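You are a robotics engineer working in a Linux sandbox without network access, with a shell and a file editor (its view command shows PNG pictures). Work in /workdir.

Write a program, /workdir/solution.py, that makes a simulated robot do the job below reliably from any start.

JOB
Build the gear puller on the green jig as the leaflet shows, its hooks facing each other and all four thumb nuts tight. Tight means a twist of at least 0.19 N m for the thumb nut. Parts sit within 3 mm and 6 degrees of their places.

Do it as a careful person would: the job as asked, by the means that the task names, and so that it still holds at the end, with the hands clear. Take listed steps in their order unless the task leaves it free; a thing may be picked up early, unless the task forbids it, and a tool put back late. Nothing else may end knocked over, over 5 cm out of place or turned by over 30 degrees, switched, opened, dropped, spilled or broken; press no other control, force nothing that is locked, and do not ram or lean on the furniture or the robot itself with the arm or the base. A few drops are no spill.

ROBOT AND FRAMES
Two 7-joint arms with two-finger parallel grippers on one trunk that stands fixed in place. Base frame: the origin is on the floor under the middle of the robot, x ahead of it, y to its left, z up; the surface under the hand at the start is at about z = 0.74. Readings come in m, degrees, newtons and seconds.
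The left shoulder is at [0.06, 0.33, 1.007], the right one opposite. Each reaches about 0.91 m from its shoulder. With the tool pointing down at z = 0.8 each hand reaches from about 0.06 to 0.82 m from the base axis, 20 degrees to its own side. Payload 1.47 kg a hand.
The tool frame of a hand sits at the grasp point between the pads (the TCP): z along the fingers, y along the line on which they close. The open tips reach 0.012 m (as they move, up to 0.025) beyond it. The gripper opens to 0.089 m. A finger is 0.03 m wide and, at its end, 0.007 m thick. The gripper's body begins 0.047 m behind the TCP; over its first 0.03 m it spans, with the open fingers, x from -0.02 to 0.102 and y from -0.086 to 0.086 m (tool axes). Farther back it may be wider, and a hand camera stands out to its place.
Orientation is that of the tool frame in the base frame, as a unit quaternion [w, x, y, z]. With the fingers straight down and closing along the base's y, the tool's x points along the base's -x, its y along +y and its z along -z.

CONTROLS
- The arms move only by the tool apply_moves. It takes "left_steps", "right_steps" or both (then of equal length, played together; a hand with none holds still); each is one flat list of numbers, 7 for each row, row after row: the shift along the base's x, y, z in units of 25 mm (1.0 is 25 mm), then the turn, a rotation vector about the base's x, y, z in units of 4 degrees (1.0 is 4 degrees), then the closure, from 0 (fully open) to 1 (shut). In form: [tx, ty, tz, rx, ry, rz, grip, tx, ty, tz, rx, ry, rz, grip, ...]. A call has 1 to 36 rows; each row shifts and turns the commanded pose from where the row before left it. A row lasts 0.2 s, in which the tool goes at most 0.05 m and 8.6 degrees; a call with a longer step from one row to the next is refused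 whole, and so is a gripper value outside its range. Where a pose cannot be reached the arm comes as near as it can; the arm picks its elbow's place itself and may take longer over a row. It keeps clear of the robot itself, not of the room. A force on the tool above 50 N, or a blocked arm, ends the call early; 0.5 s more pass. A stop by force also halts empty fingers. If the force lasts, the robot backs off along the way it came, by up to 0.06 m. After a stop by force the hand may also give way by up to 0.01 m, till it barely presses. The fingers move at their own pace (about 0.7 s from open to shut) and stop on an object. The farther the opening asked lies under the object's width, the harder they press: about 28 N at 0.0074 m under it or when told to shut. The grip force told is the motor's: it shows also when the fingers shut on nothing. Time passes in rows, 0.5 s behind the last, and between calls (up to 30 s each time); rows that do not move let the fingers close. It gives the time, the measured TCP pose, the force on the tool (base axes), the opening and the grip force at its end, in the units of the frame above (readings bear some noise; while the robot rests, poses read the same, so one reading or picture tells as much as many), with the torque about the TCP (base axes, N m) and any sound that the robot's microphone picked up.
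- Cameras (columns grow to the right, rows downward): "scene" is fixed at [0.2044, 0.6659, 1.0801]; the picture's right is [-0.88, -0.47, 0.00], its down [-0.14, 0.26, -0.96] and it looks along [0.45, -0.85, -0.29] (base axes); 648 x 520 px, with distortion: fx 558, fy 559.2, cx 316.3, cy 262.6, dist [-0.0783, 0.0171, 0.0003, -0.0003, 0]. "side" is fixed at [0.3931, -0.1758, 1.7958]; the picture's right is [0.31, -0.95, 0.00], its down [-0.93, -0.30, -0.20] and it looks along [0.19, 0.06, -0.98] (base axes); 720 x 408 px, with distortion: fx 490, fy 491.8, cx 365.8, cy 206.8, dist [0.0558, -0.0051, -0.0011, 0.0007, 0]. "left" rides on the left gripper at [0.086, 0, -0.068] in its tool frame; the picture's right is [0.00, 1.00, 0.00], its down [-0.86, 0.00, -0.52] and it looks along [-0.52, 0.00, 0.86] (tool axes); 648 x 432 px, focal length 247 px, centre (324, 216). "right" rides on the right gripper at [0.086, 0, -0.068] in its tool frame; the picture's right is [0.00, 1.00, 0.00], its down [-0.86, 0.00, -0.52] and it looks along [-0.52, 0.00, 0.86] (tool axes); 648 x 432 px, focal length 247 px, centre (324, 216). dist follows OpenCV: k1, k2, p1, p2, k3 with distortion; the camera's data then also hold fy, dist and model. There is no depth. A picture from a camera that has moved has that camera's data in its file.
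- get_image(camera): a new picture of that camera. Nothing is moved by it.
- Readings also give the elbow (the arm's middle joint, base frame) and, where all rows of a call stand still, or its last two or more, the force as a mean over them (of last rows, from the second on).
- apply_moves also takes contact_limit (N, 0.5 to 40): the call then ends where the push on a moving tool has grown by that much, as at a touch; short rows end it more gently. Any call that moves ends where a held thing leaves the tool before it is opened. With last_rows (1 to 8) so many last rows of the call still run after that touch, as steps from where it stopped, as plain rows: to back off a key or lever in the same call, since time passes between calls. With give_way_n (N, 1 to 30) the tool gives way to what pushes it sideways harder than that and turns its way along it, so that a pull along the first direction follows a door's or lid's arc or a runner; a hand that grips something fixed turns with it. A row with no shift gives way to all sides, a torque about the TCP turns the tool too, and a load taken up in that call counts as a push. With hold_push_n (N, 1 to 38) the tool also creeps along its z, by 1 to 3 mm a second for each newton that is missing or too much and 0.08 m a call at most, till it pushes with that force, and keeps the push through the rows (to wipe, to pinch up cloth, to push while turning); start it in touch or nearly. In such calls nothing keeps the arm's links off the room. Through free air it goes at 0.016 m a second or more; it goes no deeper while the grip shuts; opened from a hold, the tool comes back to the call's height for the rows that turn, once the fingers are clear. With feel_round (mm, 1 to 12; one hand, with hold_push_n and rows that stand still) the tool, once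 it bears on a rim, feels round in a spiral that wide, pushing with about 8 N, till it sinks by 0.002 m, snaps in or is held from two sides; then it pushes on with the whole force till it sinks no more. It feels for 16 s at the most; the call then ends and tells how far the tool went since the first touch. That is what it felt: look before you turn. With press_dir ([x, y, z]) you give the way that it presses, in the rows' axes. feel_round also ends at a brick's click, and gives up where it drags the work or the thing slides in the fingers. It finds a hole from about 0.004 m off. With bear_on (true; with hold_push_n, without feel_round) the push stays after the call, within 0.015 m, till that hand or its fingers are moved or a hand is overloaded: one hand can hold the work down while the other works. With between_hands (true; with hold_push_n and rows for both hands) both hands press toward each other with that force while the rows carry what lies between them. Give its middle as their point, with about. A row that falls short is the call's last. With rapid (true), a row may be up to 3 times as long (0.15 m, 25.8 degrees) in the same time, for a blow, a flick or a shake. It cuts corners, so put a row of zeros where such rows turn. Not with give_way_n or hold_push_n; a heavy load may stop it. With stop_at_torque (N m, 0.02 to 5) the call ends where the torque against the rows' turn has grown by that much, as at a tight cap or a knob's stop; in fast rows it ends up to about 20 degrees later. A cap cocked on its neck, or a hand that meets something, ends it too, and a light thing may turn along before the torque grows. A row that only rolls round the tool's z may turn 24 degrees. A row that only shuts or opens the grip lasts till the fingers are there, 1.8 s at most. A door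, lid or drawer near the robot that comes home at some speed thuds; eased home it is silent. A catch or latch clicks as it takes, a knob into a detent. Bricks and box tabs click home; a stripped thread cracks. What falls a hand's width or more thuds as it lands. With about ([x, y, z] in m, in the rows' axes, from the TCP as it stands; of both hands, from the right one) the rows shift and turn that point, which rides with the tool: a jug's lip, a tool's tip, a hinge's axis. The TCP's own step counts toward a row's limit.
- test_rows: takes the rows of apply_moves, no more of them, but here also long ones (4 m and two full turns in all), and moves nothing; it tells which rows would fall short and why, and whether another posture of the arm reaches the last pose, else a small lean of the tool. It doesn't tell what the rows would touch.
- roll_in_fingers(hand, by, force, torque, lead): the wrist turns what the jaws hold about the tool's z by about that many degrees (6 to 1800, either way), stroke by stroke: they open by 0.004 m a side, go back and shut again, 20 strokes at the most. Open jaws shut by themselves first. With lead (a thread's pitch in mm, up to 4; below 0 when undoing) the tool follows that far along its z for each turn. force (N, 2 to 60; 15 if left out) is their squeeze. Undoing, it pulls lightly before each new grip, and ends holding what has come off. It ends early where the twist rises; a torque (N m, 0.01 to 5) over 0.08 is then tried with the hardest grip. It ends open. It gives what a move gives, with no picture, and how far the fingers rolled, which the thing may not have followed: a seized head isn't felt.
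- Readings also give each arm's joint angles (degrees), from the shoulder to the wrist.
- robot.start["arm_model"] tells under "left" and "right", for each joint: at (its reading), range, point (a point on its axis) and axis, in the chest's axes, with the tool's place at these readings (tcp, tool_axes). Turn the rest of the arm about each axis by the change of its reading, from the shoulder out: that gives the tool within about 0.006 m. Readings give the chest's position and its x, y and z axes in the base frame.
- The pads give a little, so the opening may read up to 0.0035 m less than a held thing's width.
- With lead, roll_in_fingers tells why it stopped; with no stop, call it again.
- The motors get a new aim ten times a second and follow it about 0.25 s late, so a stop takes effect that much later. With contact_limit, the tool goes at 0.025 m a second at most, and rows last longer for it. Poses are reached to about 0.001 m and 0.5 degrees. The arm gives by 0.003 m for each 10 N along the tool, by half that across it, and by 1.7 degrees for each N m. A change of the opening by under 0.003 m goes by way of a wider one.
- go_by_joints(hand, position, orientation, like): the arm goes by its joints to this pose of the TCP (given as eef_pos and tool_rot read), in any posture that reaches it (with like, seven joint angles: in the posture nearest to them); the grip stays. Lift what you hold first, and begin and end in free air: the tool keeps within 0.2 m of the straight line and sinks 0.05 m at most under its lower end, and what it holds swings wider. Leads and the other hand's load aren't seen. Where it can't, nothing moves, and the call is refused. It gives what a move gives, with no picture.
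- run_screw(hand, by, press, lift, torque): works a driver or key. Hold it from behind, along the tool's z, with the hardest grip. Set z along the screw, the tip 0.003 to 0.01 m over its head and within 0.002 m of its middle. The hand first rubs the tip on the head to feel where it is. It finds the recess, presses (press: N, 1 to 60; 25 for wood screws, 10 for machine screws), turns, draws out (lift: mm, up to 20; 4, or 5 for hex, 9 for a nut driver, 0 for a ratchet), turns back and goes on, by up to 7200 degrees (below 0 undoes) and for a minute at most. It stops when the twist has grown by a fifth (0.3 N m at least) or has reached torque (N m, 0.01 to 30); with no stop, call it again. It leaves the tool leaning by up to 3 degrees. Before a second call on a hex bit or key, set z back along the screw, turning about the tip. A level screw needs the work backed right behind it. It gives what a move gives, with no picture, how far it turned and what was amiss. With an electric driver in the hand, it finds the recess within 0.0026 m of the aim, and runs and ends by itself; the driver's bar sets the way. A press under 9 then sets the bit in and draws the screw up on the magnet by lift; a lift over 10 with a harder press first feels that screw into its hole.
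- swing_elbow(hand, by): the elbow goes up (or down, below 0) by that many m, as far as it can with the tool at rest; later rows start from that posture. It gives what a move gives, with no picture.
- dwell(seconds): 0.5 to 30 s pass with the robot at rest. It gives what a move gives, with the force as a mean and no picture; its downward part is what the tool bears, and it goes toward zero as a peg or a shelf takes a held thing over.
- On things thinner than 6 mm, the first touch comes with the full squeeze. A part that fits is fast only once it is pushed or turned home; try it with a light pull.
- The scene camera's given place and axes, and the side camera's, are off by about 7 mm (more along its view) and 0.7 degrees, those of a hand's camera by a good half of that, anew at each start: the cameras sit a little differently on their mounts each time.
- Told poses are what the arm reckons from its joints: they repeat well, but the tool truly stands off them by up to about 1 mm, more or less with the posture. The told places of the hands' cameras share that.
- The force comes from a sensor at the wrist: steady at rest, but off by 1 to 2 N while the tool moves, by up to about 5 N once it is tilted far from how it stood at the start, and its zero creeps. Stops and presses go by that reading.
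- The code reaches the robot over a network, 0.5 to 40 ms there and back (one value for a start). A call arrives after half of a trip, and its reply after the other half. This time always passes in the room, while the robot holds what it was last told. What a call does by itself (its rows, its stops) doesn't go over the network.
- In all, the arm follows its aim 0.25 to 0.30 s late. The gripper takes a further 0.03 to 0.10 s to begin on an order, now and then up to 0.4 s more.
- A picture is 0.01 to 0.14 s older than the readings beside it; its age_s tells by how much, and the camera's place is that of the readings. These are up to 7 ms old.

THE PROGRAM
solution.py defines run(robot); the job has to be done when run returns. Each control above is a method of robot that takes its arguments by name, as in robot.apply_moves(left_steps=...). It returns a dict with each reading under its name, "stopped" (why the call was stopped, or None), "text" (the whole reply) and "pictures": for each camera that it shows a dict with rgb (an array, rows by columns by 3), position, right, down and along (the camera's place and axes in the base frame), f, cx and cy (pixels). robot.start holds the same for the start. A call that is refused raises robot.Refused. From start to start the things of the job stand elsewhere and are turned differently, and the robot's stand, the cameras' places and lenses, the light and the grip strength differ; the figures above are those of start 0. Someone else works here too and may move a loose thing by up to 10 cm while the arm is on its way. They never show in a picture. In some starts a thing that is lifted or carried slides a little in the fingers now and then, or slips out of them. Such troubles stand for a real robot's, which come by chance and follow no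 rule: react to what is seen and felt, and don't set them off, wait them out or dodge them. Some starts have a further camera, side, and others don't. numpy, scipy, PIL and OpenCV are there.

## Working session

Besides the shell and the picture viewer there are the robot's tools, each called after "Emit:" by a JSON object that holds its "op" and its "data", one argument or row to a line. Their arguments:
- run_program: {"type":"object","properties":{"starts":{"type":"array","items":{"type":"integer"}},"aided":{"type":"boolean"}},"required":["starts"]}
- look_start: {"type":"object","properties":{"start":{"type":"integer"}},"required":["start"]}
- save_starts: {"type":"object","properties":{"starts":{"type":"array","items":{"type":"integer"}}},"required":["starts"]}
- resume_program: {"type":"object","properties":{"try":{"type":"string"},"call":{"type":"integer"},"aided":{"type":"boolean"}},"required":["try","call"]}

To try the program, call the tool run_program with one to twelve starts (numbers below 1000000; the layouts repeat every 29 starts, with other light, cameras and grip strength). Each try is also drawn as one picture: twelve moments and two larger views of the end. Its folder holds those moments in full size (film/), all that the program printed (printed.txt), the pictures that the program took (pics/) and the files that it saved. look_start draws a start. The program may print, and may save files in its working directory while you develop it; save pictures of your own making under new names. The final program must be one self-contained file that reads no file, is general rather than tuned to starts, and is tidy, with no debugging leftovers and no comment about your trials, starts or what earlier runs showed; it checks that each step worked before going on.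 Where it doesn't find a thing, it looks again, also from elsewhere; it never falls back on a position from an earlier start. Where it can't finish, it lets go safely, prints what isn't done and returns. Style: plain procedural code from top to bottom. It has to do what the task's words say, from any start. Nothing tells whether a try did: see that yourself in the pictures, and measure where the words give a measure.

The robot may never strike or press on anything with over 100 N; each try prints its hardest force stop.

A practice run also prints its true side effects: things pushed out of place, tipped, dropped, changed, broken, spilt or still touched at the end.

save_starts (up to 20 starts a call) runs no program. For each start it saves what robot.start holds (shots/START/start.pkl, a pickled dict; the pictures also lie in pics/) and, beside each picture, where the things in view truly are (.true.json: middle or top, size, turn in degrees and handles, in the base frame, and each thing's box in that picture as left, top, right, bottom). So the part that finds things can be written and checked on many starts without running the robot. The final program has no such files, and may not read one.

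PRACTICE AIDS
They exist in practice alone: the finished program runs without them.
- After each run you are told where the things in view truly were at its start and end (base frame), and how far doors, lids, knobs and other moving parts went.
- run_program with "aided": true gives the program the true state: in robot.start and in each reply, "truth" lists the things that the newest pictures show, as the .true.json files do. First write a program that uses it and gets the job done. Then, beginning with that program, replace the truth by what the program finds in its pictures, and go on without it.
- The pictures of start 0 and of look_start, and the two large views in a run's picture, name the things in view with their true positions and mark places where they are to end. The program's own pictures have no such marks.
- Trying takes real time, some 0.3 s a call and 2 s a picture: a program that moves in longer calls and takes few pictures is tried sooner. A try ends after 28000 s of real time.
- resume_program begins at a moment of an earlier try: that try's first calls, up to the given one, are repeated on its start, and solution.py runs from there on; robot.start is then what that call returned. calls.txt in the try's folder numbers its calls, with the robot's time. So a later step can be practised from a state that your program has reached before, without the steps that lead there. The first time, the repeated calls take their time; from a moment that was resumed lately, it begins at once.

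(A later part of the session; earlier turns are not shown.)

```bash
cd /workdir && cat src/f_plan.py src/g_stock.py
```

```text
# ---------------------------------------------------------------- choosing grasps

MAP_CORNER, MAP_SIZE = np.array([0.1, -0.75]), (1000, 1500)
MARGINS = (1, 2, 4)
SYMMETRY = {"bolt": 60, "nut": 15, "strap": 180}


def everything(job):
    return [job["jig"]] + job["fixtures"] + job["seated"] + job["loose"]


def box_points(x, y, z, spacing):
    """Points over the faces of a box that is given by its three ranges in mm."""
    axes = [np.linspace(low, high, int(np.ceil(abs(high - low) / spacing)) + 1) for low, high in (x, y, z)]
    points = np.stack(np.meshgrid(*axes), axis=-1).reshape(-1, 3)
    return points[(points == [x[0], y[0], z[0]]).any(axis=1) | (points == [x[1], y[1], z[1]]).any(axis=1)] * MM


@lru_cache(None)
def gripper_points(opening, width):
    """Points over a gripper that stands at this opening, with its tips as far out as they come on a part of this width."""
    pad, tip = opening / 2 / MM, tip_reach(width) / MM
    finger = np.vstack([box_points((-15.5, 15.5), (pad, pad + 7), (tip - 36, tip), 7),
                        box_points((-8, 8), (pad + 8, pad + 14.5), (tip - 36, tip - 14), 9),
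                        box_points((-17, 17), (pad, pad + 34), (-50, tip - 44), 18)])
    return np.vstack([finger, finger * [1, -1, 1], box_points((-42, 112), (-45, 45), (-100, -48), 30)])


def relief(job):
    """Maps in mm cells of how high things stand, grown sideways by each of the margins."""
    heights = np.full(MAP_SIZE, TABLE - MM, np.float32)
    tops = [apply(thing["pose"], piece) for thing in everything(job) for piece in SHAPES[thing["kind"]]["pieces"]]
    for rise in np.arange(0, 0.3, 0.005):
        band = oblong(rise / LEAFLET_SLOPE - 0.009, 0.16, -LEAFLET_WIDTH / 2 - 0.007, LEAFLET_WIDTH / 2 + 0.007)
        tops.append(apply(job["leaflet"], at_height(band, rise + 0.005)))
    for top in sorted(tops, key=lambda corners: corners[:, 2].max()):
        cells = ((top[:, :2] - MAP_CORNER) / MM * 16)[:, ::-1].astype(np.int32)
        cv2.fillConvexPoly(heights, cv2.convexHull(cells), float(top[:, 2].max()), shift=4)
    return [cv2.dilate(heights, cv2.getStructuringElement(cv2.MORPH_ELLIPSE, (2 * m + 1, 2 * m + 1))) for m in MARGINS]


def crowding(maps, tool, points):
    """The cost of how near the points of a tool come to things: 0 with room to spare, infinite in collision."""
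    points = apply(tool, points)
    cells = tuple(np.clip(((points[:, :2] - MAP_CORNER) / MM).round().astype(int), 0, np.array(MAP_SIZE) - 1).T)
    for heights, cost in zip(maps[::-1], (0, 4, 14)):
        if (points[:, 2] > heights[cells]).all():
            return cost
    return np.inf


def grasps_at(use, site, sides, width, touch, lows, tilts, slides=(0,), leans=(0,), cost=0.0):
    """Grasps round a site of a part (all in mm and degrees, in the part's frame).

    Their use is to "seat" the part, to "turn" it over, or only to "move" it to a better place. The pads should
    cover the patch touch = (half its length, lowest z, highest z). A low is the height of the lowest fingertip;
    a slide moves the fingers towards the camera's side.
    """
    half, bottom, top = touch
    patch = np.array([[x, 0, z] for x in np.linspace(-half, half, 7) for z in np.linspace(bottom, top, 7)])
    tip, grasps = tip_reach(width * MM) / MM, []
    corners = prism(oblong(-15.5, 15.5, -width / 2 - 7, width / 2 + 7), tip, tip)
    for low, tilt, slide, lean in product(lows, tilts, slides, leans):
        tool = shifted(pointing(0, tilt, lean), (slide, 0, (bottom + top) / 2))
        tool = shifted(tool, tool[:3, 2] * (low - apply(tool, corners)[:, 2].min()) / tool[2, 2])
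        x, _, z = apply(inverse(tool), patch).T
        covered = ((np.abs(x) < 15) & (z < tip - 0.3) & (z > tip - 36)).mean()
        if covered > 0.12:
            tool[:3, 3] *= MM
            price = cost + 0.25 * abs(tilt) + 2.0 * abs(lean) + 0.4 * abs(slide) + 15 * (1 - covered)
            grasps += [{"tool": flat(site[0] * MM, site[1] * MM, 0, side) @ tool, "width": width * MM, "cost": price,
                        "low": low * MM, "side": side, "use": "move" if lean else use} for side in sides]
    return grasps


ALL_ROUND, LENGTHWISE, CROSSWISE = range(0, 360, 15), (0, 180), (90, 270)
LEANS = (0, 4, -4, 8, -8, 16, -16, 24, -24)
LEG_GRASPS = [grasp for use, x, width, cost in (("seat", -41, 15, 0), ("seat", -34, 15.5, 2), ("turn", -24, 16, 8),
                                                ("seat", -52, 14, 4), ("move", -63, 13, 12)) for side in LENGTHWISE
              for grasp in grasps_at(use, (x, 0), [side], width, (14, 1, 15), (2, 12.6), range(0, 43, 6), (0,), LEANS, cost + side / 60)]
EDGEWISE_LEG_GRASPS = [grasp for use, x in (("turn", -24), ("move", -41), ("move", -60))
                       for grasp in grasps_at(use, (x, 0), LENGTHWISE, 16, (14, 3, 16), (2,), range(0, 43, 6), (0,), LEANS[:5])]
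GRASPS = {
    "bolt": grasps_at("seat", (0, 0), ALL_ROUND, 8, (0, 24, 37), (21,), (0, 6, 12), (0, 5, -5))
    + grasps_at("seat", (0, 0), ALL_ROUND, 8, (0, 22, 37), (16,), range(18, 43, 6), (0, 5, -5))
    + grasps_at("move", (0, 0), ALL_ROUND, 8, (0, 22, 37), (16,), (48, 54), (0, -6)),
    "nut": grasps_at("seat", (0, 0), ALL_ROUND, 23.5, (0, 4.5, 14.5), (3.5,), (0,))
    + grasps_at("seat", (0, 0), ALL_ROUND, 23.5, (0, 4.5, 14.5), (2.5,), (12,), cost=45)
    + grasps_at("move", (0, 0), ALL_ROUND, 23.5, (0, 4.5, 14.5), (1.5,), range(0, 49, 6), (0, 5, 9, -5, -9)),
    "strap": grasps_at("seat", (0, 0), LENGTHWISE, 20, (14, 0.7, 3.3), (0.2,), (0, 2, 4))
    + grasps_at("move", (0, 0), CROSSWISE, 75, (4, -2, 6), (-4, -8, -12), range(0, 49, 6), (0, 6), cost=10)
    + grasps_at("move", (0, 0), CROSSWISE, 75, (4, -2, 6), (0.2,), range(0, 37, 6), (0, 6, 11), cost=25),
    "yoke": grasps_at("seat", (0, 0), LENGTHWISE, 84, (3, 1, 15), (1.5,), range(0, 43, 6), (0, 6))
    + [grasp for x, side in product((31, -31), LENGTHWISE)
       for grasp in grasps_at("move", (x, 0), [side], 11, (14, 7, 9), (1.5,), range(0, 37, 6), (0,), LEANS[:7], 10)]
    + [grasp for y, side in ((-23, 90), (-28, 90), (23, 270), (28, 270))
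       for grasp in grasps_at("move", (0, y), [side], 22.5, (14, 1, 15), (2,), range(0, 49, 6), (0,), LEANS[:5], abs(y) - 15)],
    "left leg": LEG_GRASPS,
    "right leg": LEG_GRASPS,
    "hook-up leg": EDGEWISE_LEG_GRASPS,
    "hook-down leg": EDGEWISE_LEG_GRASPS,
    "lying bolt": grasps_at("turn", (6, 0), [0], 8, (10, 4.5, 5.5), (1,), [-32], [-9.5])
    + grasps_at("move", (4, 0), LENGTHWISE, 8, (12, 4.5, 5.5), (1,), range(0, 43, 6), (0,), LEANS[:7]),
    "lying nut": grasps_at("turn", (0, 0), [0], 23.5, (5, 11, 12), (1,), [-32], [2])
    + grasps_at("move", (0, 0), LENGTHWISE, 23.5, (5, 11, 12), (2,), range(0, 43, 6), (0,), LEANS),
    "upturned nut": grasps_at("turn", (0, 0), ALL_ROUND, 17.2, (0, 12, 15), (11.8,), [0])
    + grasps_at("move", (0, 0), ALL_ROUND, 23.5, (0, 0.5, 10.5), (1.5,), range(0, 43, 6), (0, 5, -5)),
}
TAKING_OVER = {"leg": grasps_at("move", (-62, 0), LENGTHWISE, 14, (14, 1, 15), (-2,), [0]),
               "nut": grasps_at("move", (0, 0), LENGTHWISE, 23.5, (0, 4.5, 14.5), (6.5,), [0])}
MEETING_PLACE = (0.45, 0, 0.92)


def tool_cost(maps, hand, tool, points):
    """The cost of working at this tool pose, from the arm's reach and the room round the fingers."""
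    spare, roll = reach(hand, np.array([tool, raised(tool, 0.055)]))
    wrist = apply(tool, (0, 0, -HAND_LENGTH))
    across = -SIDE[hand] * azimuth(wrist - SHOULDER[hand])
    if spare.min() < 0.002 or spare.max() > 0.36 or np.abs(roll).max() > 162 or wrist[0] < 0.22 or across > 56:
        return np.inf
    return crowding(maps, tool, points) + max(0.0, 0.012 - spare.min()) * 300 + abs(roll[0]) / 90 + max(0.0, across - 42) * 1.5


def best_gap(maps, hand, tool, width):
    """The cost of a tool pose with the fingers apart for a part of this width, and the opening that suits it."""
    wide, narrow = (min(width + more, WIDE_OPEN) for more in (0.012, 0.005))
    cost = tool_cost(maps, hand, tool, gripper_points(wide, width))
    if cost < 4:
        return cost, wide
    return min((cost, wide), (tool_cost(maps, hand, tool, gripper_points(narrow, width)) + 3, narrow))


def best_seating(maps, hand, kind, seat, held, width):
    """The cheapest of the like ways to put a held part on its seat: cost, the part's pose, opening to let go."""
    ways = []
    for turn in range(0, 360, SYMMETRY.get(kind, 360)):
        place = seat @ flat(0, 0, 0, turn)
        cost, opening = best_gap(maps, hand, place @ inverse(held), width)
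        ways.append((cost, turn, place, opening))
    cost, _, place, opening = min(ways, key=lambda way: way[:2])
    return cost, place, opening


def meeting(hand, held, kind):
    """The poses of the giving and the taking tool at which a part, held as this kind, can change hands. Or None."""
    centred = pose(-middle_of({"kind": kind, "pose": pose()}))
    for yaw, roll, grasp in product(LENGTHWISE, (45, -45, 90, -90), TAKING_OVER[family(kind)]):
        place = flat(*MEETING_PLACE, yaw) @ pose(turn=(roll, 0, 0)) @ centred
        tools = place @ inverse(held), place @ grasp["tool"]
        if all(tool[0, 0] > 0.5 and tool[2, 2] < 0.15 and tool[1, 2] * side < -0.5 for tool, side in zip(tools, (SIDE[hand], -SIDE[hand]))):
            return tools
    return None


def grasp_prices(maps, kind, wanted, seat):
    """The costs, by (hand, number of grasp), of the grasps that seat a part or turn it towards the wanted kind."""
    prices = {}
    for hand, (number, grasp) in product(HANDS, enumerate(GRASPS[kind])):
        if grasp["use"] == ("seat" if kind == wanted else "turn"):
            held, cost = inverse(grasp["tool"]), 0
            if kind == wanted:
                cost = best_seating(maps, hand, kind, seat, held, grasp["width"])[0]
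            elif family(kind) == "leg" and not meeting(hand, held @ LIES[kind] @ inverse(LIES[wanted]), wanted):
                cost = np.inf
            if cost < np.inf:
                prices[hand, number] = cost + grasp["cost"]
    return prices


def best_grasp(maps, part, prices):
    """The cheapest grasp on a part, given their prices. Grasps like those that have failed on it cost more."""
    best, grasps = {"cost": np.inf}, GRASPS[part["kind"]]
    for (hand, number), price in sorted(prices.items(), key=lambda item: item[1]):
        if price >= best["cost"]:
            break
        grasp = grasps[number]
        tool = part["pose"] @ grasp["tool"]
        cost, opening = best_gap(maps, hand, tool, grasp["width"])
        cost += 12 * sum(length(turn_between(tool, failed)) < 10 for failed in part.get("failed", []))
        if price + cost < best["cost"]:
            best = {"cost": price + cost, "hand": hand, "grasp": grasp, "opening": opening, "part": part}
    return best


def plan_fetch(job, parts, wanted, seat):
    """Which of these like parts to take next and how: directly if that is good, or else by way of the table."""
    maps, kind = relief(job), parts[0]["kind"]
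    direct = {key: price + 3 * is_parked(job, key[0]) for key, price in grasp_prices(maps, kind, wanted, seat).items()}
    by_table = {(hand, number): grasp["cost"] + 25 + min(direct.values(), default=np.inf) + 3 * is_parked(job, hand)
                for hand, (number, grasp) in product(HANDS, enumerate(GRASPS[kind]))}
    plans = [{**best_grasp(maps, part, offer), "direct": offer is direct} for part in parts for offer in (direct, by_table)]
    return min(plans, key=lambda plan: plan["cost"] + (10 * plan["part"].get("moves", 0) if "part" in plan and not plan["direct"] else 0))


def tool_to_leave(hold, place):
    """The tool's pose that leaves a held part at a place on the table, a little above it if the fingers reach lower."""
    tool = place @ inverse(hold["held"])
    return raised(tool, max(0.0, TABLE + 0.2 * MM - apply(tool, gripper_points(hold["width"], hold["width"]))[:, 2].min()))


def plan_put_down(job, hold, wanted, seat):
    """A free place on the table where a held part can be left and then taken well, and the opening to let go of it."""
    part, hand, jig = hold["part"], hold["hand"], job["jig"]["pose"]
    maps, corners = relief(job), SHAPES[part["kind"]]["corners"]
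    prices = grasp_prices(maps, part["kind"], wanted, seat)
    taken = np.vstack([apply(thing["pose"], SHAPES[thing["kind"]]["points"][::5]) for thing in everything(job)])[:, :2]
    middle = (corners.max(axis=0) + corners.min(axis=0)) / 2 * [1, 1, 0]
    room = np.linalg.norm(corners[:, :2] - middle[:2], axis=1).max() + 0.04
    spots = [jig[:2, 3] + (x, y) for x in np.arange(-0.24, 0.05, 0.02) for y in np.arange(-0.28, 0.29, 0.02) if max(-x, abs(y)) > 0.11]
    spots.sort(key=lambda spot: max(0.0, room - np.linalg.norm(taken - spot, axis=1).min()) * 10 + length(spot - jig[:2, 3]))
    best = (np.inf, part["pose"], hold["width"] + 0.005)
    for rank, (x, y) in enumerate(spots[:200:4]):
        if best[0] < 2 * rank + min(prices.values(), default=0) + 4:
            break
        for yaw in range(0, 360, 30):
            place = flat(x, y, TABLE, yaw) @ pose(-middle)
            cost, opening = best_gap(maps, hand, tool_to_leave(hold, place), hold["width"])
            cost += 2 * rank + length(turn_between(job["aim"][hand] @ hold["held"], place)) / 90
            if cost < best[0]:
                cost += min(best_grasp(maps, {"kind": part["kind"], "pose": place}, prices)["cost"], 200)
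                best = min(best, (cost, place, opening), key=lambda item: item[0])
    return best[1:]


# ---------------------------------------------------------------- taking stock

NEEDED = {"yoke": 1, "leg": 2, "nut": 4, "strap": 4, "bolt": 4}
LEAST_SCORE = {"yoke": 0.45, "leg": 0.45, "nut": 0.48, "strap": 0.42, "bolt": 0.4}
FIRST_SPOTS = np.array([(0.42, 0.33), (0.58, 0.33), (0.74, 0.33), (0.74, 0.11), (0.58, 0.11), (0.42, 0.11)])
OTHER_SPOTS = np.array([(0.35, 0.22), (0.5, 0.4), (0.66, 0.4), (0.84, 0.38), (0.84, 0.2), (0.66, 0.22), (0.5, 0.22),
                        (0.35, 0.04), (0.5, 0.04), (0.66, 0.04), (0.8, 0.04)])


def look_over(job, hand, spots, height):
    """Pictures of each of the spots from above, with the fingers wide open."""
    pictures = []
    for x, y in spots:
        eye = np.clip(x, 0.42, 0.74)
        tool = pointing(0, 28 + np.degrees(np.arctan2(x - eye, height - TABLE)))
        set_opening(job, hand, WIDE_OPEN)
        travel(job, hand, drawn_in(job, hand, shifted(tool, (eye, y, height) - apply(tool, MOUNT[:3, 3])), 0))
        pictures.append(take_picture(job, hand))
    return pictures


def look_all_over(job, spots, height):
    return [picture for hand in HANDS for picture in look_over(job, hand, spots * [1, SIDE[hand]], height)]


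def survey(job):
    """Looks over the whole table with both hands, and learns how their cameras sit."""
    pictures = []
    for hand in HANDS:
        straighten_arm(job, hand, parking(hand))
    for hand in HANDS:
        own = look_over(job, hand, FIRST_SPOTS * [1, SIDE[hand]], 1.02)
        job["mount"][hand], found = camera_mount(own)
        log(job, "mount", hand, found, (inverse(MOUNT) @ job["mount"][hand])[:3, 3] / MM)  #DBG
        for picture in own:
            set_mount(picture, job["mount"][hand])
        pictures += own
    return pictures


def middle_of(thing):
    corners = SHAPES[thing["kind"]]["corners"]
    return apply(thing["pose"], (corners.max(axis=0) + corners.min(axis=0)) / 2)


def overlaps(thing, other):
    """Whether a good part of a thing lies within the other's outline, seen from above."""
    points = apply(thing["pose"], SHAPES[thing["kind"]]["points"][::7])[:, :2].astype(np.float32)
    hulls = [cv2.convexHull(apply(other["pose"], piece)[:, :2].astype(np.float32)) for piece in SHAPES[other["kind"]]["pieces"]]
    return np.mean([max(cv2.pointPolygonTest(hull, point, True) for hull in hulls) > -MM for point in points]) > 0.3


def lacking(job, kind):
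    return NEEDED[family(kind)] - sum(family(part["kind"]) == family(kind) for part in job["seated"] + job["loose"])


def is_plausible(job, thing):
    """Whether something that looks like a part stands on what is really there, and isn't a known thing or a drawing."""
    behind, across, _ = apply(inverse(job["leaflet"]), middle_of(thing))
    floors = [JIG_TOP] if overlaps(thing, job["jig"]) else [TABLE] + [RAIL_TOP] * (not job["fixtures"])
    if any(overlaps(thing, rest) for rest in job["fixtures"]):
        floors = [RAIL_TOP]
    return (thing["pose"][2, 3] in floors and (behind < 0 or abs(across) > LEAFLET_WIDTH / 2)
            and not any(overlaps(thing, other) for other in job["seated"] + job["loose"]))


def add_parts(job, pictures, window, kinds, floors):
    """Adds to the loose parts the best that the pictures show of these kinds, as far as such parts are lacking."""
    things = [thing for kind, floor in product(kinds, floors)
              for thing in search(pictures, window, kind, floor, 3 * NEEDED[family(kind)] + 2)]
    for thing in things:
        thing["score"] -= 0.08 * sum(other["kind"] == thing["kind"] and overlaps(thing, other) for other in job["mistakes"])
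    for thing in sorted(things, key=lambda thing: -thing["score"]):
        if lacking(job, thing["kind"]) and thing["score"] > LEAST_SCORE[family(thing["kind"])] and is_plausible(job, thing):
            job["loose"].append(thing)
            log(job, "found", thing["kind"], thing["score"], show(thing["pose"]))  #DBG
        elif thing["score"] > 0.48 and len(floors) > 1 and not any(overlaps(thing, o) and o["kind"] == thing["kind"] for o in job["loose"]):  #DBG
            log(job, "   not", thing["kind"], thing["score"], show(thing["pose"]))  #DBG


def work_place(job, near=None):
    """The window of the table round the jig where its parts may be, or the part of that near a place."""
    x, y, _ = job["jig"]["pose"][:3, 3]
    low, high = np.array([0.23, y - 0.475]), np.array([x + 0.38, y + 0.47])
    if near is not None:
        low, high = np.maximum(low, np.minimum(near, high) - 0.17), np.minimum(high, np.maximum(near, low) + 0.17)
    return low[0], high[0], low[1], high[1]


def look_for(job, kind, near=None):
    """Searches for lacking parts of a kind, however they lie: near a place first, then all over the table."""
    kinds, floors = [other for other in LIES if family(other) == family(kind)], (TABLE, JIG_TOP, RAIL_TOP)
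    if near is not None:
        log(job, "LOOK NEAR", kind, near)  #DBG
        spots = near + np.array([(-0.07, 0), (0.03, 0.06), (0.03, -0.06)])
        add_parts(job, look_over(job, "left" if near[1] > 0 else "right", spots, 0.97), work_place(job, near), kinds, floors)
    for spots, height in ((FIRST_SPOTS, 1.02), (OTHER_SPOTS, 0.97)):
        if lacking(job, kind):
            log(job, "LOOK ALL OVER", kind)  #DBG
            add_parts(job, look_all_over(job, spots, height), work_place(job), kinds, floors)


def take_stock(job):
    """Finds the jig, the leaflet, the parts and the straps' rest. Gives whether the jig is there."""
    pictures = survey(job)
    for again in (False, True):
        if again:
            pictures = look_all_over(job, OTHER_SPOTS, 1.02)
        jigs = [jig for jig in search(pictures, (0.3, 0.9, -0.45, 0.45), "jig", JIG_TOP, 2) if jig["score"] > 0.45]
        if jigs:
            break
    else:
        return False
    job["jig"] = max(jigs, key=lambda jig: jig["score"])
    job["leaflet"] = leaflet_foot(pictures, job["jig"]["pose"])
    log(job, "jig", job["jig"]["score"], show(job["jig"]["pose"]), "leaflet", show(job["leaflet"]))  #DBG
    for name in NEEDED:
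        kinds = [kind for kind in LIES if family(kind) == name and kind not in FALLEN]
        add_parts(job, pictures, work_place(job), kinds, [RAIL_TOP if name == "strap" else TABLE])
    for name in NEEDED:
        look_for(job, name)
    straps = np.array([part["pose"][:3, 3] for part in job["loose"] if part["pose"][2, 3] == RAIL_TOP])
    if len(straps) > 1:
        along = np.linalg.svd(straps - straps.mean(axis=0))[2][0]
        job["fixtures"] = [{"kind": "rest", "pose": flat(*straps.mean(axis=0)[:2], TABLE, azimuth(along))}]
    return True
```

```bash
cd /workdir && cat src/h_handle.py src/i_seat.py src/z_debug.py
```

```text
# ---------------------------------------------------------------- picking up, turning over and putting down


def neighbours(job, thing):
    return [(SHAPES[other["kind"]], other["pose"]) for other in everything(job)
            if other is not thing and length(middle_of(other) - middle_of(thing)) < 0.15]


def forget(job, part):
    job["loose"] = [other for other in job["loose"] if other is not part]


def check_place(job, picture, part):
    """Fits a loose part anew. Gives whether it lies as was thought; if it isn't there at all, it is searched for."""
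    old, others = dict(part), neighbours(job, part)
    fits = [(*fit_resting([picture], kind, old["pose"] @ flat(0, 0, 0, more), (7, 4, 2, 1.5), others), kind)
            for kind in LIES if family(kind) == family(old["kind"]) for more in LOOKS[kind].get("close", [0])]
    place, found, kind = max(fits, key=lambda item: item[1] - LOOKS[item[2]].get("handicap", 0) + 0.05 * (item[2] == old["kind"]))
    log(job, "check", kind, found, [round(float(item[1]), 2) for item in fits], show(place), "was", old["kind"], show(old["pose"]), view=(kind, place))  #DBG
    if found < 0.34:
        forget(job, part)
        job["mistakes"].append(part)
        look_for(job, kind, middle_of(part)[:2])
        return False
    part.update(kind=kind, pose=place)
    return kind == old["kind"] and length(middle_of(part) - middle_of(old)) < 4 * MM


def is_held(job, hold):
    return job["grip"][hold["hand"]] == 1 and opening_of(job, hold["hand"]) > hold["width"] - 5 * MM


def has_slid(job, picture, hold):
    """Looks whether the held part has slid or turned between the pads, and if so takes note of its new pose."""
    pads, kind = pose((0, 0, tip_reach(hold["width"]) - 0.006)), hold["part"]["kind"]

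    def fit_from(start, spread, spans):
        def moved(values):
            return pads @ pose(start[:3] + values[:3], start[3:] + values[3:]) @ inverse(pads) @ hold["held"]

        term = (picture, SHAPES[kind], lambda v: inverse(picture["mount"]) @ moved(v), [picture["fingers"]])
        values, found, _ = fit([term], spread, spans)
        return moved(values), found[0]

    _, before = fit_from(np.zeros(6), (0.3 * MM, 0.2 * MM, 0.3 * MM, 0.4, 0.4, 0.4), (2, 1.5))
    held, found = max((fit_from(np.array([0, 0, drop * MM, 0, pitch, 0]), (3 * MM, 0.4 * MM, 3 * MM, 2, 6, 2), (7, 4, 2, 1.5))
                       for drop, pitch in product((0, 6), (0, 12, -12))), key=lambda item: item[1])
    shown = visible_edges(picture, SHAPES[kind], inverse(picture["mount"]) @ held, [picture["fingers"]])
    new, old = (to_pixels(picture, apply(inverse(picture["mount"]) @ frame, SHAPES[kind]["points"][shown])) for frame in (held, hold["held"]))
    shift = np.percentile(np.linalg.norm(new - old, axis=1), 75) if len(shown) else 0
    slid = shift > 4 and found > max(0.33, before * (2 if kind in ("bolt", "nut") else 1.35))
    log(job, "SLID" if slid else "held", kind, before, found, shift, show(held), "was", show(hold["held"]), "op", opening_of(job, hold["hand"]) / MM, view=(kind, picture["tool"] @ held))  #DBG
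    if slid:
        hold["held"] = held
    return slid


def let_go(job, hand, opening, rise=0.04):
    work_fingers(job, hand, opening)
    lift(job, hand, rise)


def grip_at(job, hand, tool, grasp):
    """Lowers the open fingers to a grasp, feeling for the floor if they have to come near it, and shuts them."""
    feel_floor = 0 < grasp["low"] < MM
    if lower(job, hand, raised(tool, 0.004 * feel_floor), 0.005, 5) > 2 * MM:
        return False
    if feel_floor:
        floor = lower(job, hand, raised(tool, -0.005), 0.0007, 2) - 0.005
        log(job, "touch", floor / MM)  #DBG
        send(job, hand, [raised(tool, np.clip(floor, -0.002, 0.002) + 0.0008)])
    work_fingers(job, hand, 0)
    return -2.5 * MM < opening_of(job, hand) - grasp["width"] < (2.5 if grasp["use"] == "seat" else 5) * MM


def pick(job, plan):
    """Takes a part as planned and lifts it. Gives the hold, or None if the fingers didn't get it."""
    part, hand, grasp = plan["part"], plan["hand"], plan["grasp"]
    planned, hover = part["pose"] @ grasp["tool"], max(0.04, TABLE + 0.056 - part["pose"][2, 3] - max(grasp["low"], 0))
    log(job, "PICK", part["kind"], hand, plan["direct"], plan["cost"], show(planned), plan["opening"], grasp["low"])  #DBG
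    set_opening(job, hand, max(plan["opening"], 0.06))
    if not travel(job, hand, raised(planned, hover)):
        part.setdefault("failed", []).append(planned)
        return None
    if not check_place(job, take_picture(job, hand), part):
        return None
    tool = part["pose"] @ grasp["tool"]
    if part["kind"] == "bolt":
        tool = swung(tool, part["pose"][:3, 3], turn_between(tool, planned)[2])
    work_fingers(job, hand, plan["opening"])
    if not grip_at(job, hand, tool, grasp):
        log(job, "MISSED", opening_of(job, hand))  #DBG
        let_go(job, hand, plan["opening"], hover)
        part.setdefault("failed", []).append(planned)
        return None
    forget(job, part)
    x, _, z = (inverse(tool_of(job, hand)) @ tool)[:3, 3]
    sag = 2 * length((apply(tool, (0, 0, tip_reach(grasp["width"]) - 0.008)) - middle_of(part))[:2])
    lift(job, hand, hover)
    return {"part": dict(part), "hand": hand, "width": grasp["width"], "sag": sag,
            "held": pose((x, 0, z)) @ inverse(tool) @ part["pose"]}


def carry(job, hold, target):
    """Takes a held part over everything on the table until the tool is at the target. Gives whether it got there."""
    hand, corners = hold["hand"], SHAPES[hold["part"]["kind"]]["corners"]
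    hanging = max(tool[2, 3] - apply(tool @ hold["held"], corners)[:, 2].min() for tool in (job["aim"][hand], target))
    way = crossing(job, hand, target, TABLE + 0.06 + hanging + hold["sag"])
    return is_held(job, hold) and move(job, hand, *way, target) and is_held(job, hold)


def put_down(job, hold, wanted, seat):
    """Leaves a held part on the table where it is easy to take again. Gives whether it got there."""
    hand, part = hold["hand"], hold["part"]
    place, opening = plan_put_down(job, hold, wanted, seat)
    tool = tool_to_leave(hold, place)
    log(job, "PUT DOWN", part["kind"], show(place), show(tool))  #DBG
    if not carry(job, hold, raised(tool, 0.03)):
        return False
    if lower(job, hand, raised(tool, 0.006), 0.004, 6) < 2 * MM and is_held(job, hold):
        lower(job, hand, raised(tool, -0.005), 0.001, 3)
    log(job, "touch", (tool_of(job, hand) - tool)[2, 3] / MM)  #DBG
    let_go(job, hand, opening)
    job["loose"].append({"kind": part["kind"], "pose": place, "moves": part.get("moves", 0) + 1})
    return True


def hand_over(job, hold, held, wanted):
    """Turns a part over by passing it to the other hand. If that hand misses it, the hold stays as it was."""
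    giver, taker, tools = hold["hand"], OTHER_HAND[hold["hand"]], meeting(hold["hand"], held, wanted)
    if not tools or not carry(job, hold, tools[0]):
        return
    back, width = pose((0, 0, -0.06)), TAKING_OVER[family(wanted)][0]["width"]
    set_opening(job, taker, width + 0.018)
    if move(job, taker, tools[1] @ back) and not glide(job, taker, tools[1], step=0.01):
        work_fingers(job, taker, 0)
        log(job, "TAKEN", opening_of(job, taker))  #DBG
        if abs(opening_of(job, taker) - width) < 4 * MM:
            hold.update(hand=taker, width=width, held=inverse(tools[1]) @ tools[0] @ held)
            hold["part"]["kind"] = wanted
    free = OTHER_HAND[hold["hand"]]
    work_fingers(job, free, width + 0.018)
    glide(job, free, job["aim"][free] @ back, step=0.015)
    park(job, free)


def turn_over(job, hold, wanted, grasp):
    """Gets a held part the right way up: a lying one just by the way it is put down, any other with both hands."""
    kind = hold["part"]["kind"]
    held = hold["held"] @ flat(0, 0, 0, grasp["side"] * (kind == "upturned nut")) @ LIES[kind] @ inverse(LIES[wanted])
    if kind.startswith("lying"):
        hold["held"], hold["part"]["kind"] = held, wanted
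    else:
        hand_over(job, hold, held, wanted)


# ---------------------------------------------------------------- seating parts on the jig

def refit_jig(job, picture, hold):
    """Fits the jig and what is seated on it anew, as this hand sees it from here."""
    jig = job["jig"]["pose"]
    things = [job["jig"]] + job["seated"]
    covers = [(SHAPES[thing["kind"]], picture["view"] @ thing["pose"]) for thing in things]
    in_hand = [picture["fingers"], (SHAPES[hold["part"]["kind"]], inverse(picture["mount"]) @ hold["held"])]

    def change(values):
        return jig @ flat(values[0], values[1], 0, values[2]) @ inverse(jig)

    terms = [(picture, SHAPES[thing["kind"]], lambda v, at=thing["pose"]: picture["view"] @ change(v) @ at,
              in_hand + covers[:number] + covers[number + 1:]) for number, thing in enumerate(things)]
    values, found, _ = fit(terms, (2 * MM, 2 * MM, 0.5))
    for thing in things:
        thing["pose"] = change(values) @ thing["pose"]
    log(job, "jig", found, show(job["jig"]["pose"]), view=[(t["kind"], t["pose"]) for t in things])  #DBG


def sink(job, hold, tool, allowed):
    """Lowers a held part onto its seat, feeling round for the way in if it stops high. Gives how high it stays."""
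    hand = hold["hand"]
    high = lower(job, hand, raised(tool, -0.004), 0.0015, 4) - 0.004
    log(job, "down", (tool_of(job, hand) - tool)[:3, 3] / MM)  #DBG
    if high > allowed and is_held(job, hold):
        send(job, hand, [job["aim"][hand]] * 3, hold_push_n=8, feel_round=2 if high < 0.0045 else 3, press_dir=[0, 0, -1])
        log(job, "FELT", [l for l in job["reading"]["text"].split("\n") if not l.startswith(("left_", "right_", "chest", "truth"))])  #DBG
        job["aim"][hand] = tool_of(job, hand)
        lift(job, hand, 0.002)
        high = lower(job, hand, raised(job["aim"][hand], (tool - job["aim"][hand])[2, 3] - 0.004), 0.0015, 4) - 0.004
        log(job, "down", (tool_of(job, hand) - tool)[:3, 3] / MM)  #DBG
    return high


def looks_seated(job, hand, part):
    """Whether a part that has been let go of is seen on its seat, from where the hand is or else from elsewhere."""
    for away in (None, (-0.04, 0), (0, 0.05 * SIDE[hand])):
        picture = take_picture(job, hand) if away is None else look_over(job, hand, [middle_of(part)[:2] + away], 0.97)[0]
        place, found = fit_resting([picture], part["kind"], part["pose"], others=neighbours(job, part))
        log(job, "seated", part["kind"], found, show(inverse(part["pose"]) @ place), view=(part["kind"], place))  #DBG
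        if found > 0.34 and length(middle_of({**part, "pose": place}) - middle_of(part)) < 3 * MM:
            return True
    return False


def seat_part(job, hold, seat, depth):
    """Puts a held part on its seat and lets go. Gives whether it is there; if not, it is still held or has been lost."""
    hand, part = hold["hand"], hold["part"]
    allowed = 0.0087 if part["kind"] == "nut" else 0.002
    for _ in range(4):
        cost, place, opening = best_seating(relief(job), hand, part["kind"], job["jig"]["pose"] @ seat, hold["held"], hold["width"])
        on_jig = inverse(job["jig"]["pose"]) @ place
        log(job, "SEAT", part["kind"], cost, show(place @ inverse(hold["held"])))  #DBG
        if cost == np.inf or not carry(job, hold, raised(place @ inverse(hold["held"]), depth + 0.009)):
            return False
        picture = take_picture(job, hand)
        if has_slid(job, picture, hold):
            continue
        refit_jig(job, picture, hold)
        tool = job["jig"]["pose"] @ on_jig @ inverse(hold["held"])
        send(job, hand, [raised(tool, depth + rise) for rise in (0.007, 0.005, 0.003)])
        high = sink(job, hold, tool, allowed) if is_held(job, hold) else np.inf
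        if not is_held(job, hold):
            return False
        if high < max(allowed, depth - 0.006):
            part = {**part, "pose": job["jig"]["pose"] @ on_jig}
            if part["kind"] == "nut":
                part["tight"] = screw_down(job, hold, part["pose"], high)
            let_go(job, hand, opening)
            if not looks_seated(job, hand, part):
                return False
            job["seated"].append(part)
            return True
        lift(job, hand, depth + 0.009 - high)
        if part["kind"] == "bolt":
            hold["held"] = hold["held"] @ flat(0, 0, 0, 20)
    return False


# ---------------------------------------------------------------- screwing the nuts down

NUT_GAP = 0.031
TIGHT, FIRM, RESISTING = 0.21, 0.3, 0.08


def stroke_for(job, hold, place):
    """The longest clockwise stroke about a nut that the arm has room for: the tool's pose at its start, and its angle."""
    hand, axis, points = hold["hand"], place[:3, 3], gripper_points(NUT_GAP, hold["width"])
    maps, tool, room = relief(job), place @ inverse(hold["held"]), {1: 0, -1: 0}
    for sense in room:
        while room[sense] < 330 and tool_cost(maps, hand, swung(tool, axis, sense * (room[sense] + 6)), points) < np.inf:
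            room[sense] += 6
    return {"hand": hand, "axis": axis, "start": swung(tool, axis, room[1]), "angle": room[1] + room[-1],
            "pace": 24 if tool[2, 2] < -0.998 else 8}


def twist(job, stroke, end, pace, lead=0.0, **options):
    """Turns the tool about the nut to an angle of its stroke, sinking by lead a turn. Gives whether a torque stopped it."""
    def angle_now():
        return (azimuth(stroke["start"][:, 0]) - azimuth(job["aim"][stroke["hand"]][:, 0]) + 15) % 360 - 15

    begin = angle_now()
    angles = np.linspace(begin, end, int(abs(end - begin) / pace) + 2)[1:]
    poses = [raised(swung(stroke["start"], stroke["axis"], -angle), max(stroke["high"] - lead * (angle - begin) / 360, -MM))
             for angle in angles]
    stopped = send(job, stroke["hand"], poses, rapid=pace > 8, **options)
    stroke["high"] -= lead * (angle_now() - begin) / 360
    return "torque" in (stopped or "")


def regrip(job, stroke, back_to):
    """Opens, turns back and grips the nut again. Gives the twist that the new grip itself puts on it."""
    hand = stroke["hand"]
    work_fingers(job, hand, NUT_GAP)
    twist(job, stroke, back_to, stroke["pace"])
    free = job["reading"][hand + "_moment"][2]
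    work_fingers(job, hand, 0)
    return job["reading"][hand + "_moment"][2] - free


def screw_down(job, hold, place, high):
    """Runs a nut down from the bolt's tip and tightens it. Gives whether it is felt to be tight."""
    stroke, tight = {**stroke_for(job, hold, place), "high": high}, False
    log(job, "STROKE", stroke["angle"], stroke["pace"])  #DBG
    for _ in range(60):
        resists = twist(job, stroke, stroke["angle"], stroke["pace"], THREAD_PITCH * MM, stop_at_torque=RESISTING)
        if not is_held(job, hold):
            return False
        log(job, "stroke", resists, stroke["high"] / MM, nut_truth(job, stroke))  #DBG
        if (resists and stroke["high"] < 0.003) or stroke["high"] < -0.005:
            break
        regrip(job, stroke, 0)
    end = min(stroke["angle"], 150)
    for number, goal in enumerate((TIGHT, FIRM, FIRM, TIGHT, FIRM, TIGHT)):
        if number < 3 or not tight:
            preload = regrip(job, stroke, max(end - 48, 0))
            tight |= twist(job, stroke, end, 3, stop_at_torque=round(goal - min(preload, 0.1), 3))
            log(job, "tighten", goal, preload, "torque" in (job["reading"]["stopped"] or ""), nut_truth(job, stroke))  #DBG
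    return tight


# ---------------------------------------------------------------- the job

def leaflet_steps():
    """The leaflet's steps in order: the kind of part, its seat on the jig, and how deep it sinks to get there."""
    def seat(point, side, z, yaw=0.0):
        return flat(point[0] * MM, side * point[1] * MM, z * MM, yaw)

    def straps(z):
        return [("strap", seat((FAR_POCKET + NEAR_POCKET) / 2, side, z, side * azimuth(FAR_POCKET - NEAR_POCKET)), (tips - z) * MM)
                for side in (1, -1)]

    tips, stack = BOLT_LENGTH - BOLT_HEAD, 2 * STRAP_THICK + LEG_THICK
    pockets = list(product((FAR_POCKET, NEAR_POCKET), (1, -1)))
    return ([("bolt", seat(point, side, -BOLT_HEAD, 30), BOLT_HEAD * MM) for point, side in pockets]
            + straps(0)
            + [("yoke", seat(FAR_POCKET, 0, STRAP_THICK), (tips - STRAP_THICK) * MM)]
            + [(hand + " leg", seat(NEAR_POCKET, side, STRAP_THICK, -1.8 * side), (tips - STRAP_THICK) * MM) for hand, side in SIDE.items()]
            + straps(STRAP_THICK + LEG_THICK)
            + [("nut", seat(point, side, stack), (tips - stack) * MM) for point, side in pockets])


def next_plan(job, wanted, seat):
    """How to fetch a part for this step, or None. One that has fallen over or onto the jig comes first."""
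    parts = [part for part in job["loose"] if family(part["kind"]) == family(wanted)]
    astray = [[part] for part in parts if part["kind"] in FALLEN or part["pose"][2, 3] == JIG_TOP]
    ready = [part for part in parts if part["kind"] == wanted]
    for group in astray + ([ready] if ready else [[part] for part in parts]):
        plan = plan_fetch(job, group, wanted, seat)
        if plan["cost"] < np.inf:
            return plan
    return None


def do_step(job, wanted, seat, depth):
    """Fetches a part and seats it, with as many tries as are sensible. Gives whether it is seated."""
    for _ in range(14):
        place = job["jig"]["pose"] @ seat
        plan = next_plan(job, wanted, place)
        if not plan and lacking(job, wanted):
            look_for(job, wanted)
            plan = next_plan(job, wanted, place)
        if not plan:
            return False
        hold = pick(job, plan)
        if not hold:
            continue
        if plan["direct"] and hold["part"]["kind"] != wanted:
            turn_over(job, hold, wanted, plan["grasp"])
        elif plan["direct"] and seat_part(job, hold, seat, depth):
            return True
        if not (is_held(job, hold) and put_down(job, hold, wanted, place)):
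            log(job, "LOST", wanted)  #DBG
            where = job["aim"][hold["hand"]][:2, 3]
            release(job, hold["hand"])
            look_for(job, wanted, where)
    return False


def release(job, hand):
    """Sets down whatever the shut fingers still hold, right where they are, and opens them."""
    job["aim"][hand] = tool_of(job, hand)
    if job["grip"][hand] == 1:
        if opening_of(job, hand) > 3 * MM:
            lower(job, hand, raised(job["aim"][hand], TABLE - job["aim"][hand][2, 3]), 0.003, 4)
        let_go(job, hand, opening_of(job, hand) + 0.008, 0.02)


def run(robot):
    job = {"robot": robot, "reading": robot.start, "grip": dict.fromkeys(HANDS, 0.0), "mount": dict.fromkeys(HANDS, MOUNT),
           "leaflet": flat(2, 0, TABLE), "fixtures": [], "seated": [], "loose": [], "mistakes": []}
    job["aim"] = {hand: tool_of(job, hand) for hand in HANDS}
    steps = leaflet_steps()
    try:
        if take_stock(job):
            while steps and do_step(job, *steps[0]):
                steps.pop(0)
    except robot.Refused as refusal:
        print("Stopped early:", refusal)
    for hand in HANDS:
        release(job, hand)
        park(job, hand)
    loose_nuts = sum(not part.get("tight", True) for part in job["seated"])
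    if steps:
        print("Not done: these parts aren't in place:", ", ".join(step[0] for step in steps))
    if loose_nuts:
        print("Not done: the full twist wasn't felt on", loose_nuts, "of the nuts.")


import pickle  #DBG
def fmt(v):  #DBG
    if isinstance(v, (float, np.floating)): return "%.3g" % v  #DBG
    if isinstance(v, np.ndarray): return "[" + " ".join("%.2f" % x if abs(x) < 1 else "%.1f" % x for x in v.ravel()) + "]"  #DBG
    return str(v)  #DBG
def show(T):  #DBG
    z = T[:3, 2] * (1 if T[2, 2] > 0 else -1)  #DBG
    return "(%.1f %.1f %.1f y%.1f t%.1f,%.1f)" % (*T[:3, 3] / MM, azimuth(T[:, 0]), *np.degrees(np.arcsin(z[:2])))  #DBG
def log(job, *words, view=None):  #DBG
    line = "%6.1f #%d " % (job["reading"].get("clock", 0), job.get("shots", 0) - 1) + " ".join(map(fmt, words))  #DBG
    open("log.txt", "a").write(line + "\n")  #DBG
    if view is not None: pickle.dump(("view", job["shots"] - 1, line, view), open("meta.pkl", "ab"))  #DBG
def log_reply(job, hand, what):  #DBG
    r = job["reading"]  #DBG
    extra = {k: v for k, v in r.items() if not k.startswith(("left_", "right_", "chest")) and k not in ("text", "pictures", "clock", "stopped", "truth") and "joints allow" not in k}  #DBG
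    log(job, "   .", hand[0], what, show(tool_of(job, hand)), "F", np.array(r[hand + "_force"]), "M", np.array(r[hand + "_moment"]), "op %.1f" % (r[hand + "_opening"] / MM), r[hand + "_finger_force"], (r["stopped"] or "")[:60], [k for k in extra if "stopped in" not in k] and extra or "", held_truth(job, hand))  #DBG
def log_picture(job, hand, picture):  #DBG
    job["shots"] = job.get("shots", 0) + 1  #DBG
    pickle.dump(("picture", job["shots"] - 1, hand, {k: picture[k] for k in ("tool", "opening", "mount", "f", "centre")}, job["truth"]), open("meta.pkl", "ab"))  #DBG
def nut_truth(job, stroke):  #DBG
    T = job["reading"].get("truth") or []  #DBG
    return [(t["name"][-4:], t["yaw"], t["centre"][2]) for t in T if length(np.array(t["centre"][:2]) - stroke["axis"][:2]) < .005]  #DBG
def held_truth(job, hand):  #DBG
    T = job["reading"].get("truth") or []; tool = tool_of(job, hand)  #DBG
    T = [t for t in T if length(np.array(t["centre"]) - apply(tool, (0, 0, .025))) < .05 and t["name"].split()[-1] in ("bolt", "nut", "strap", "yoke", "leg")]  #DBG
    if job["grip"][hand] < 1 or not T: return ""  #DBG
    t = min(T, key=lambda t: length(np.array(t["centre"]) - apply(tool, (0, 0, .025))))  #DBG
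    return "HT %s %.1f %.1f %.1f %d %.0f" % (t["name"].split()[-1], *apply(inverse(tool), t["centre"]) / MM, t["tilt"], wrapped(t["yaw"] - azimuth(tool[:, 0])))  #DBG
```

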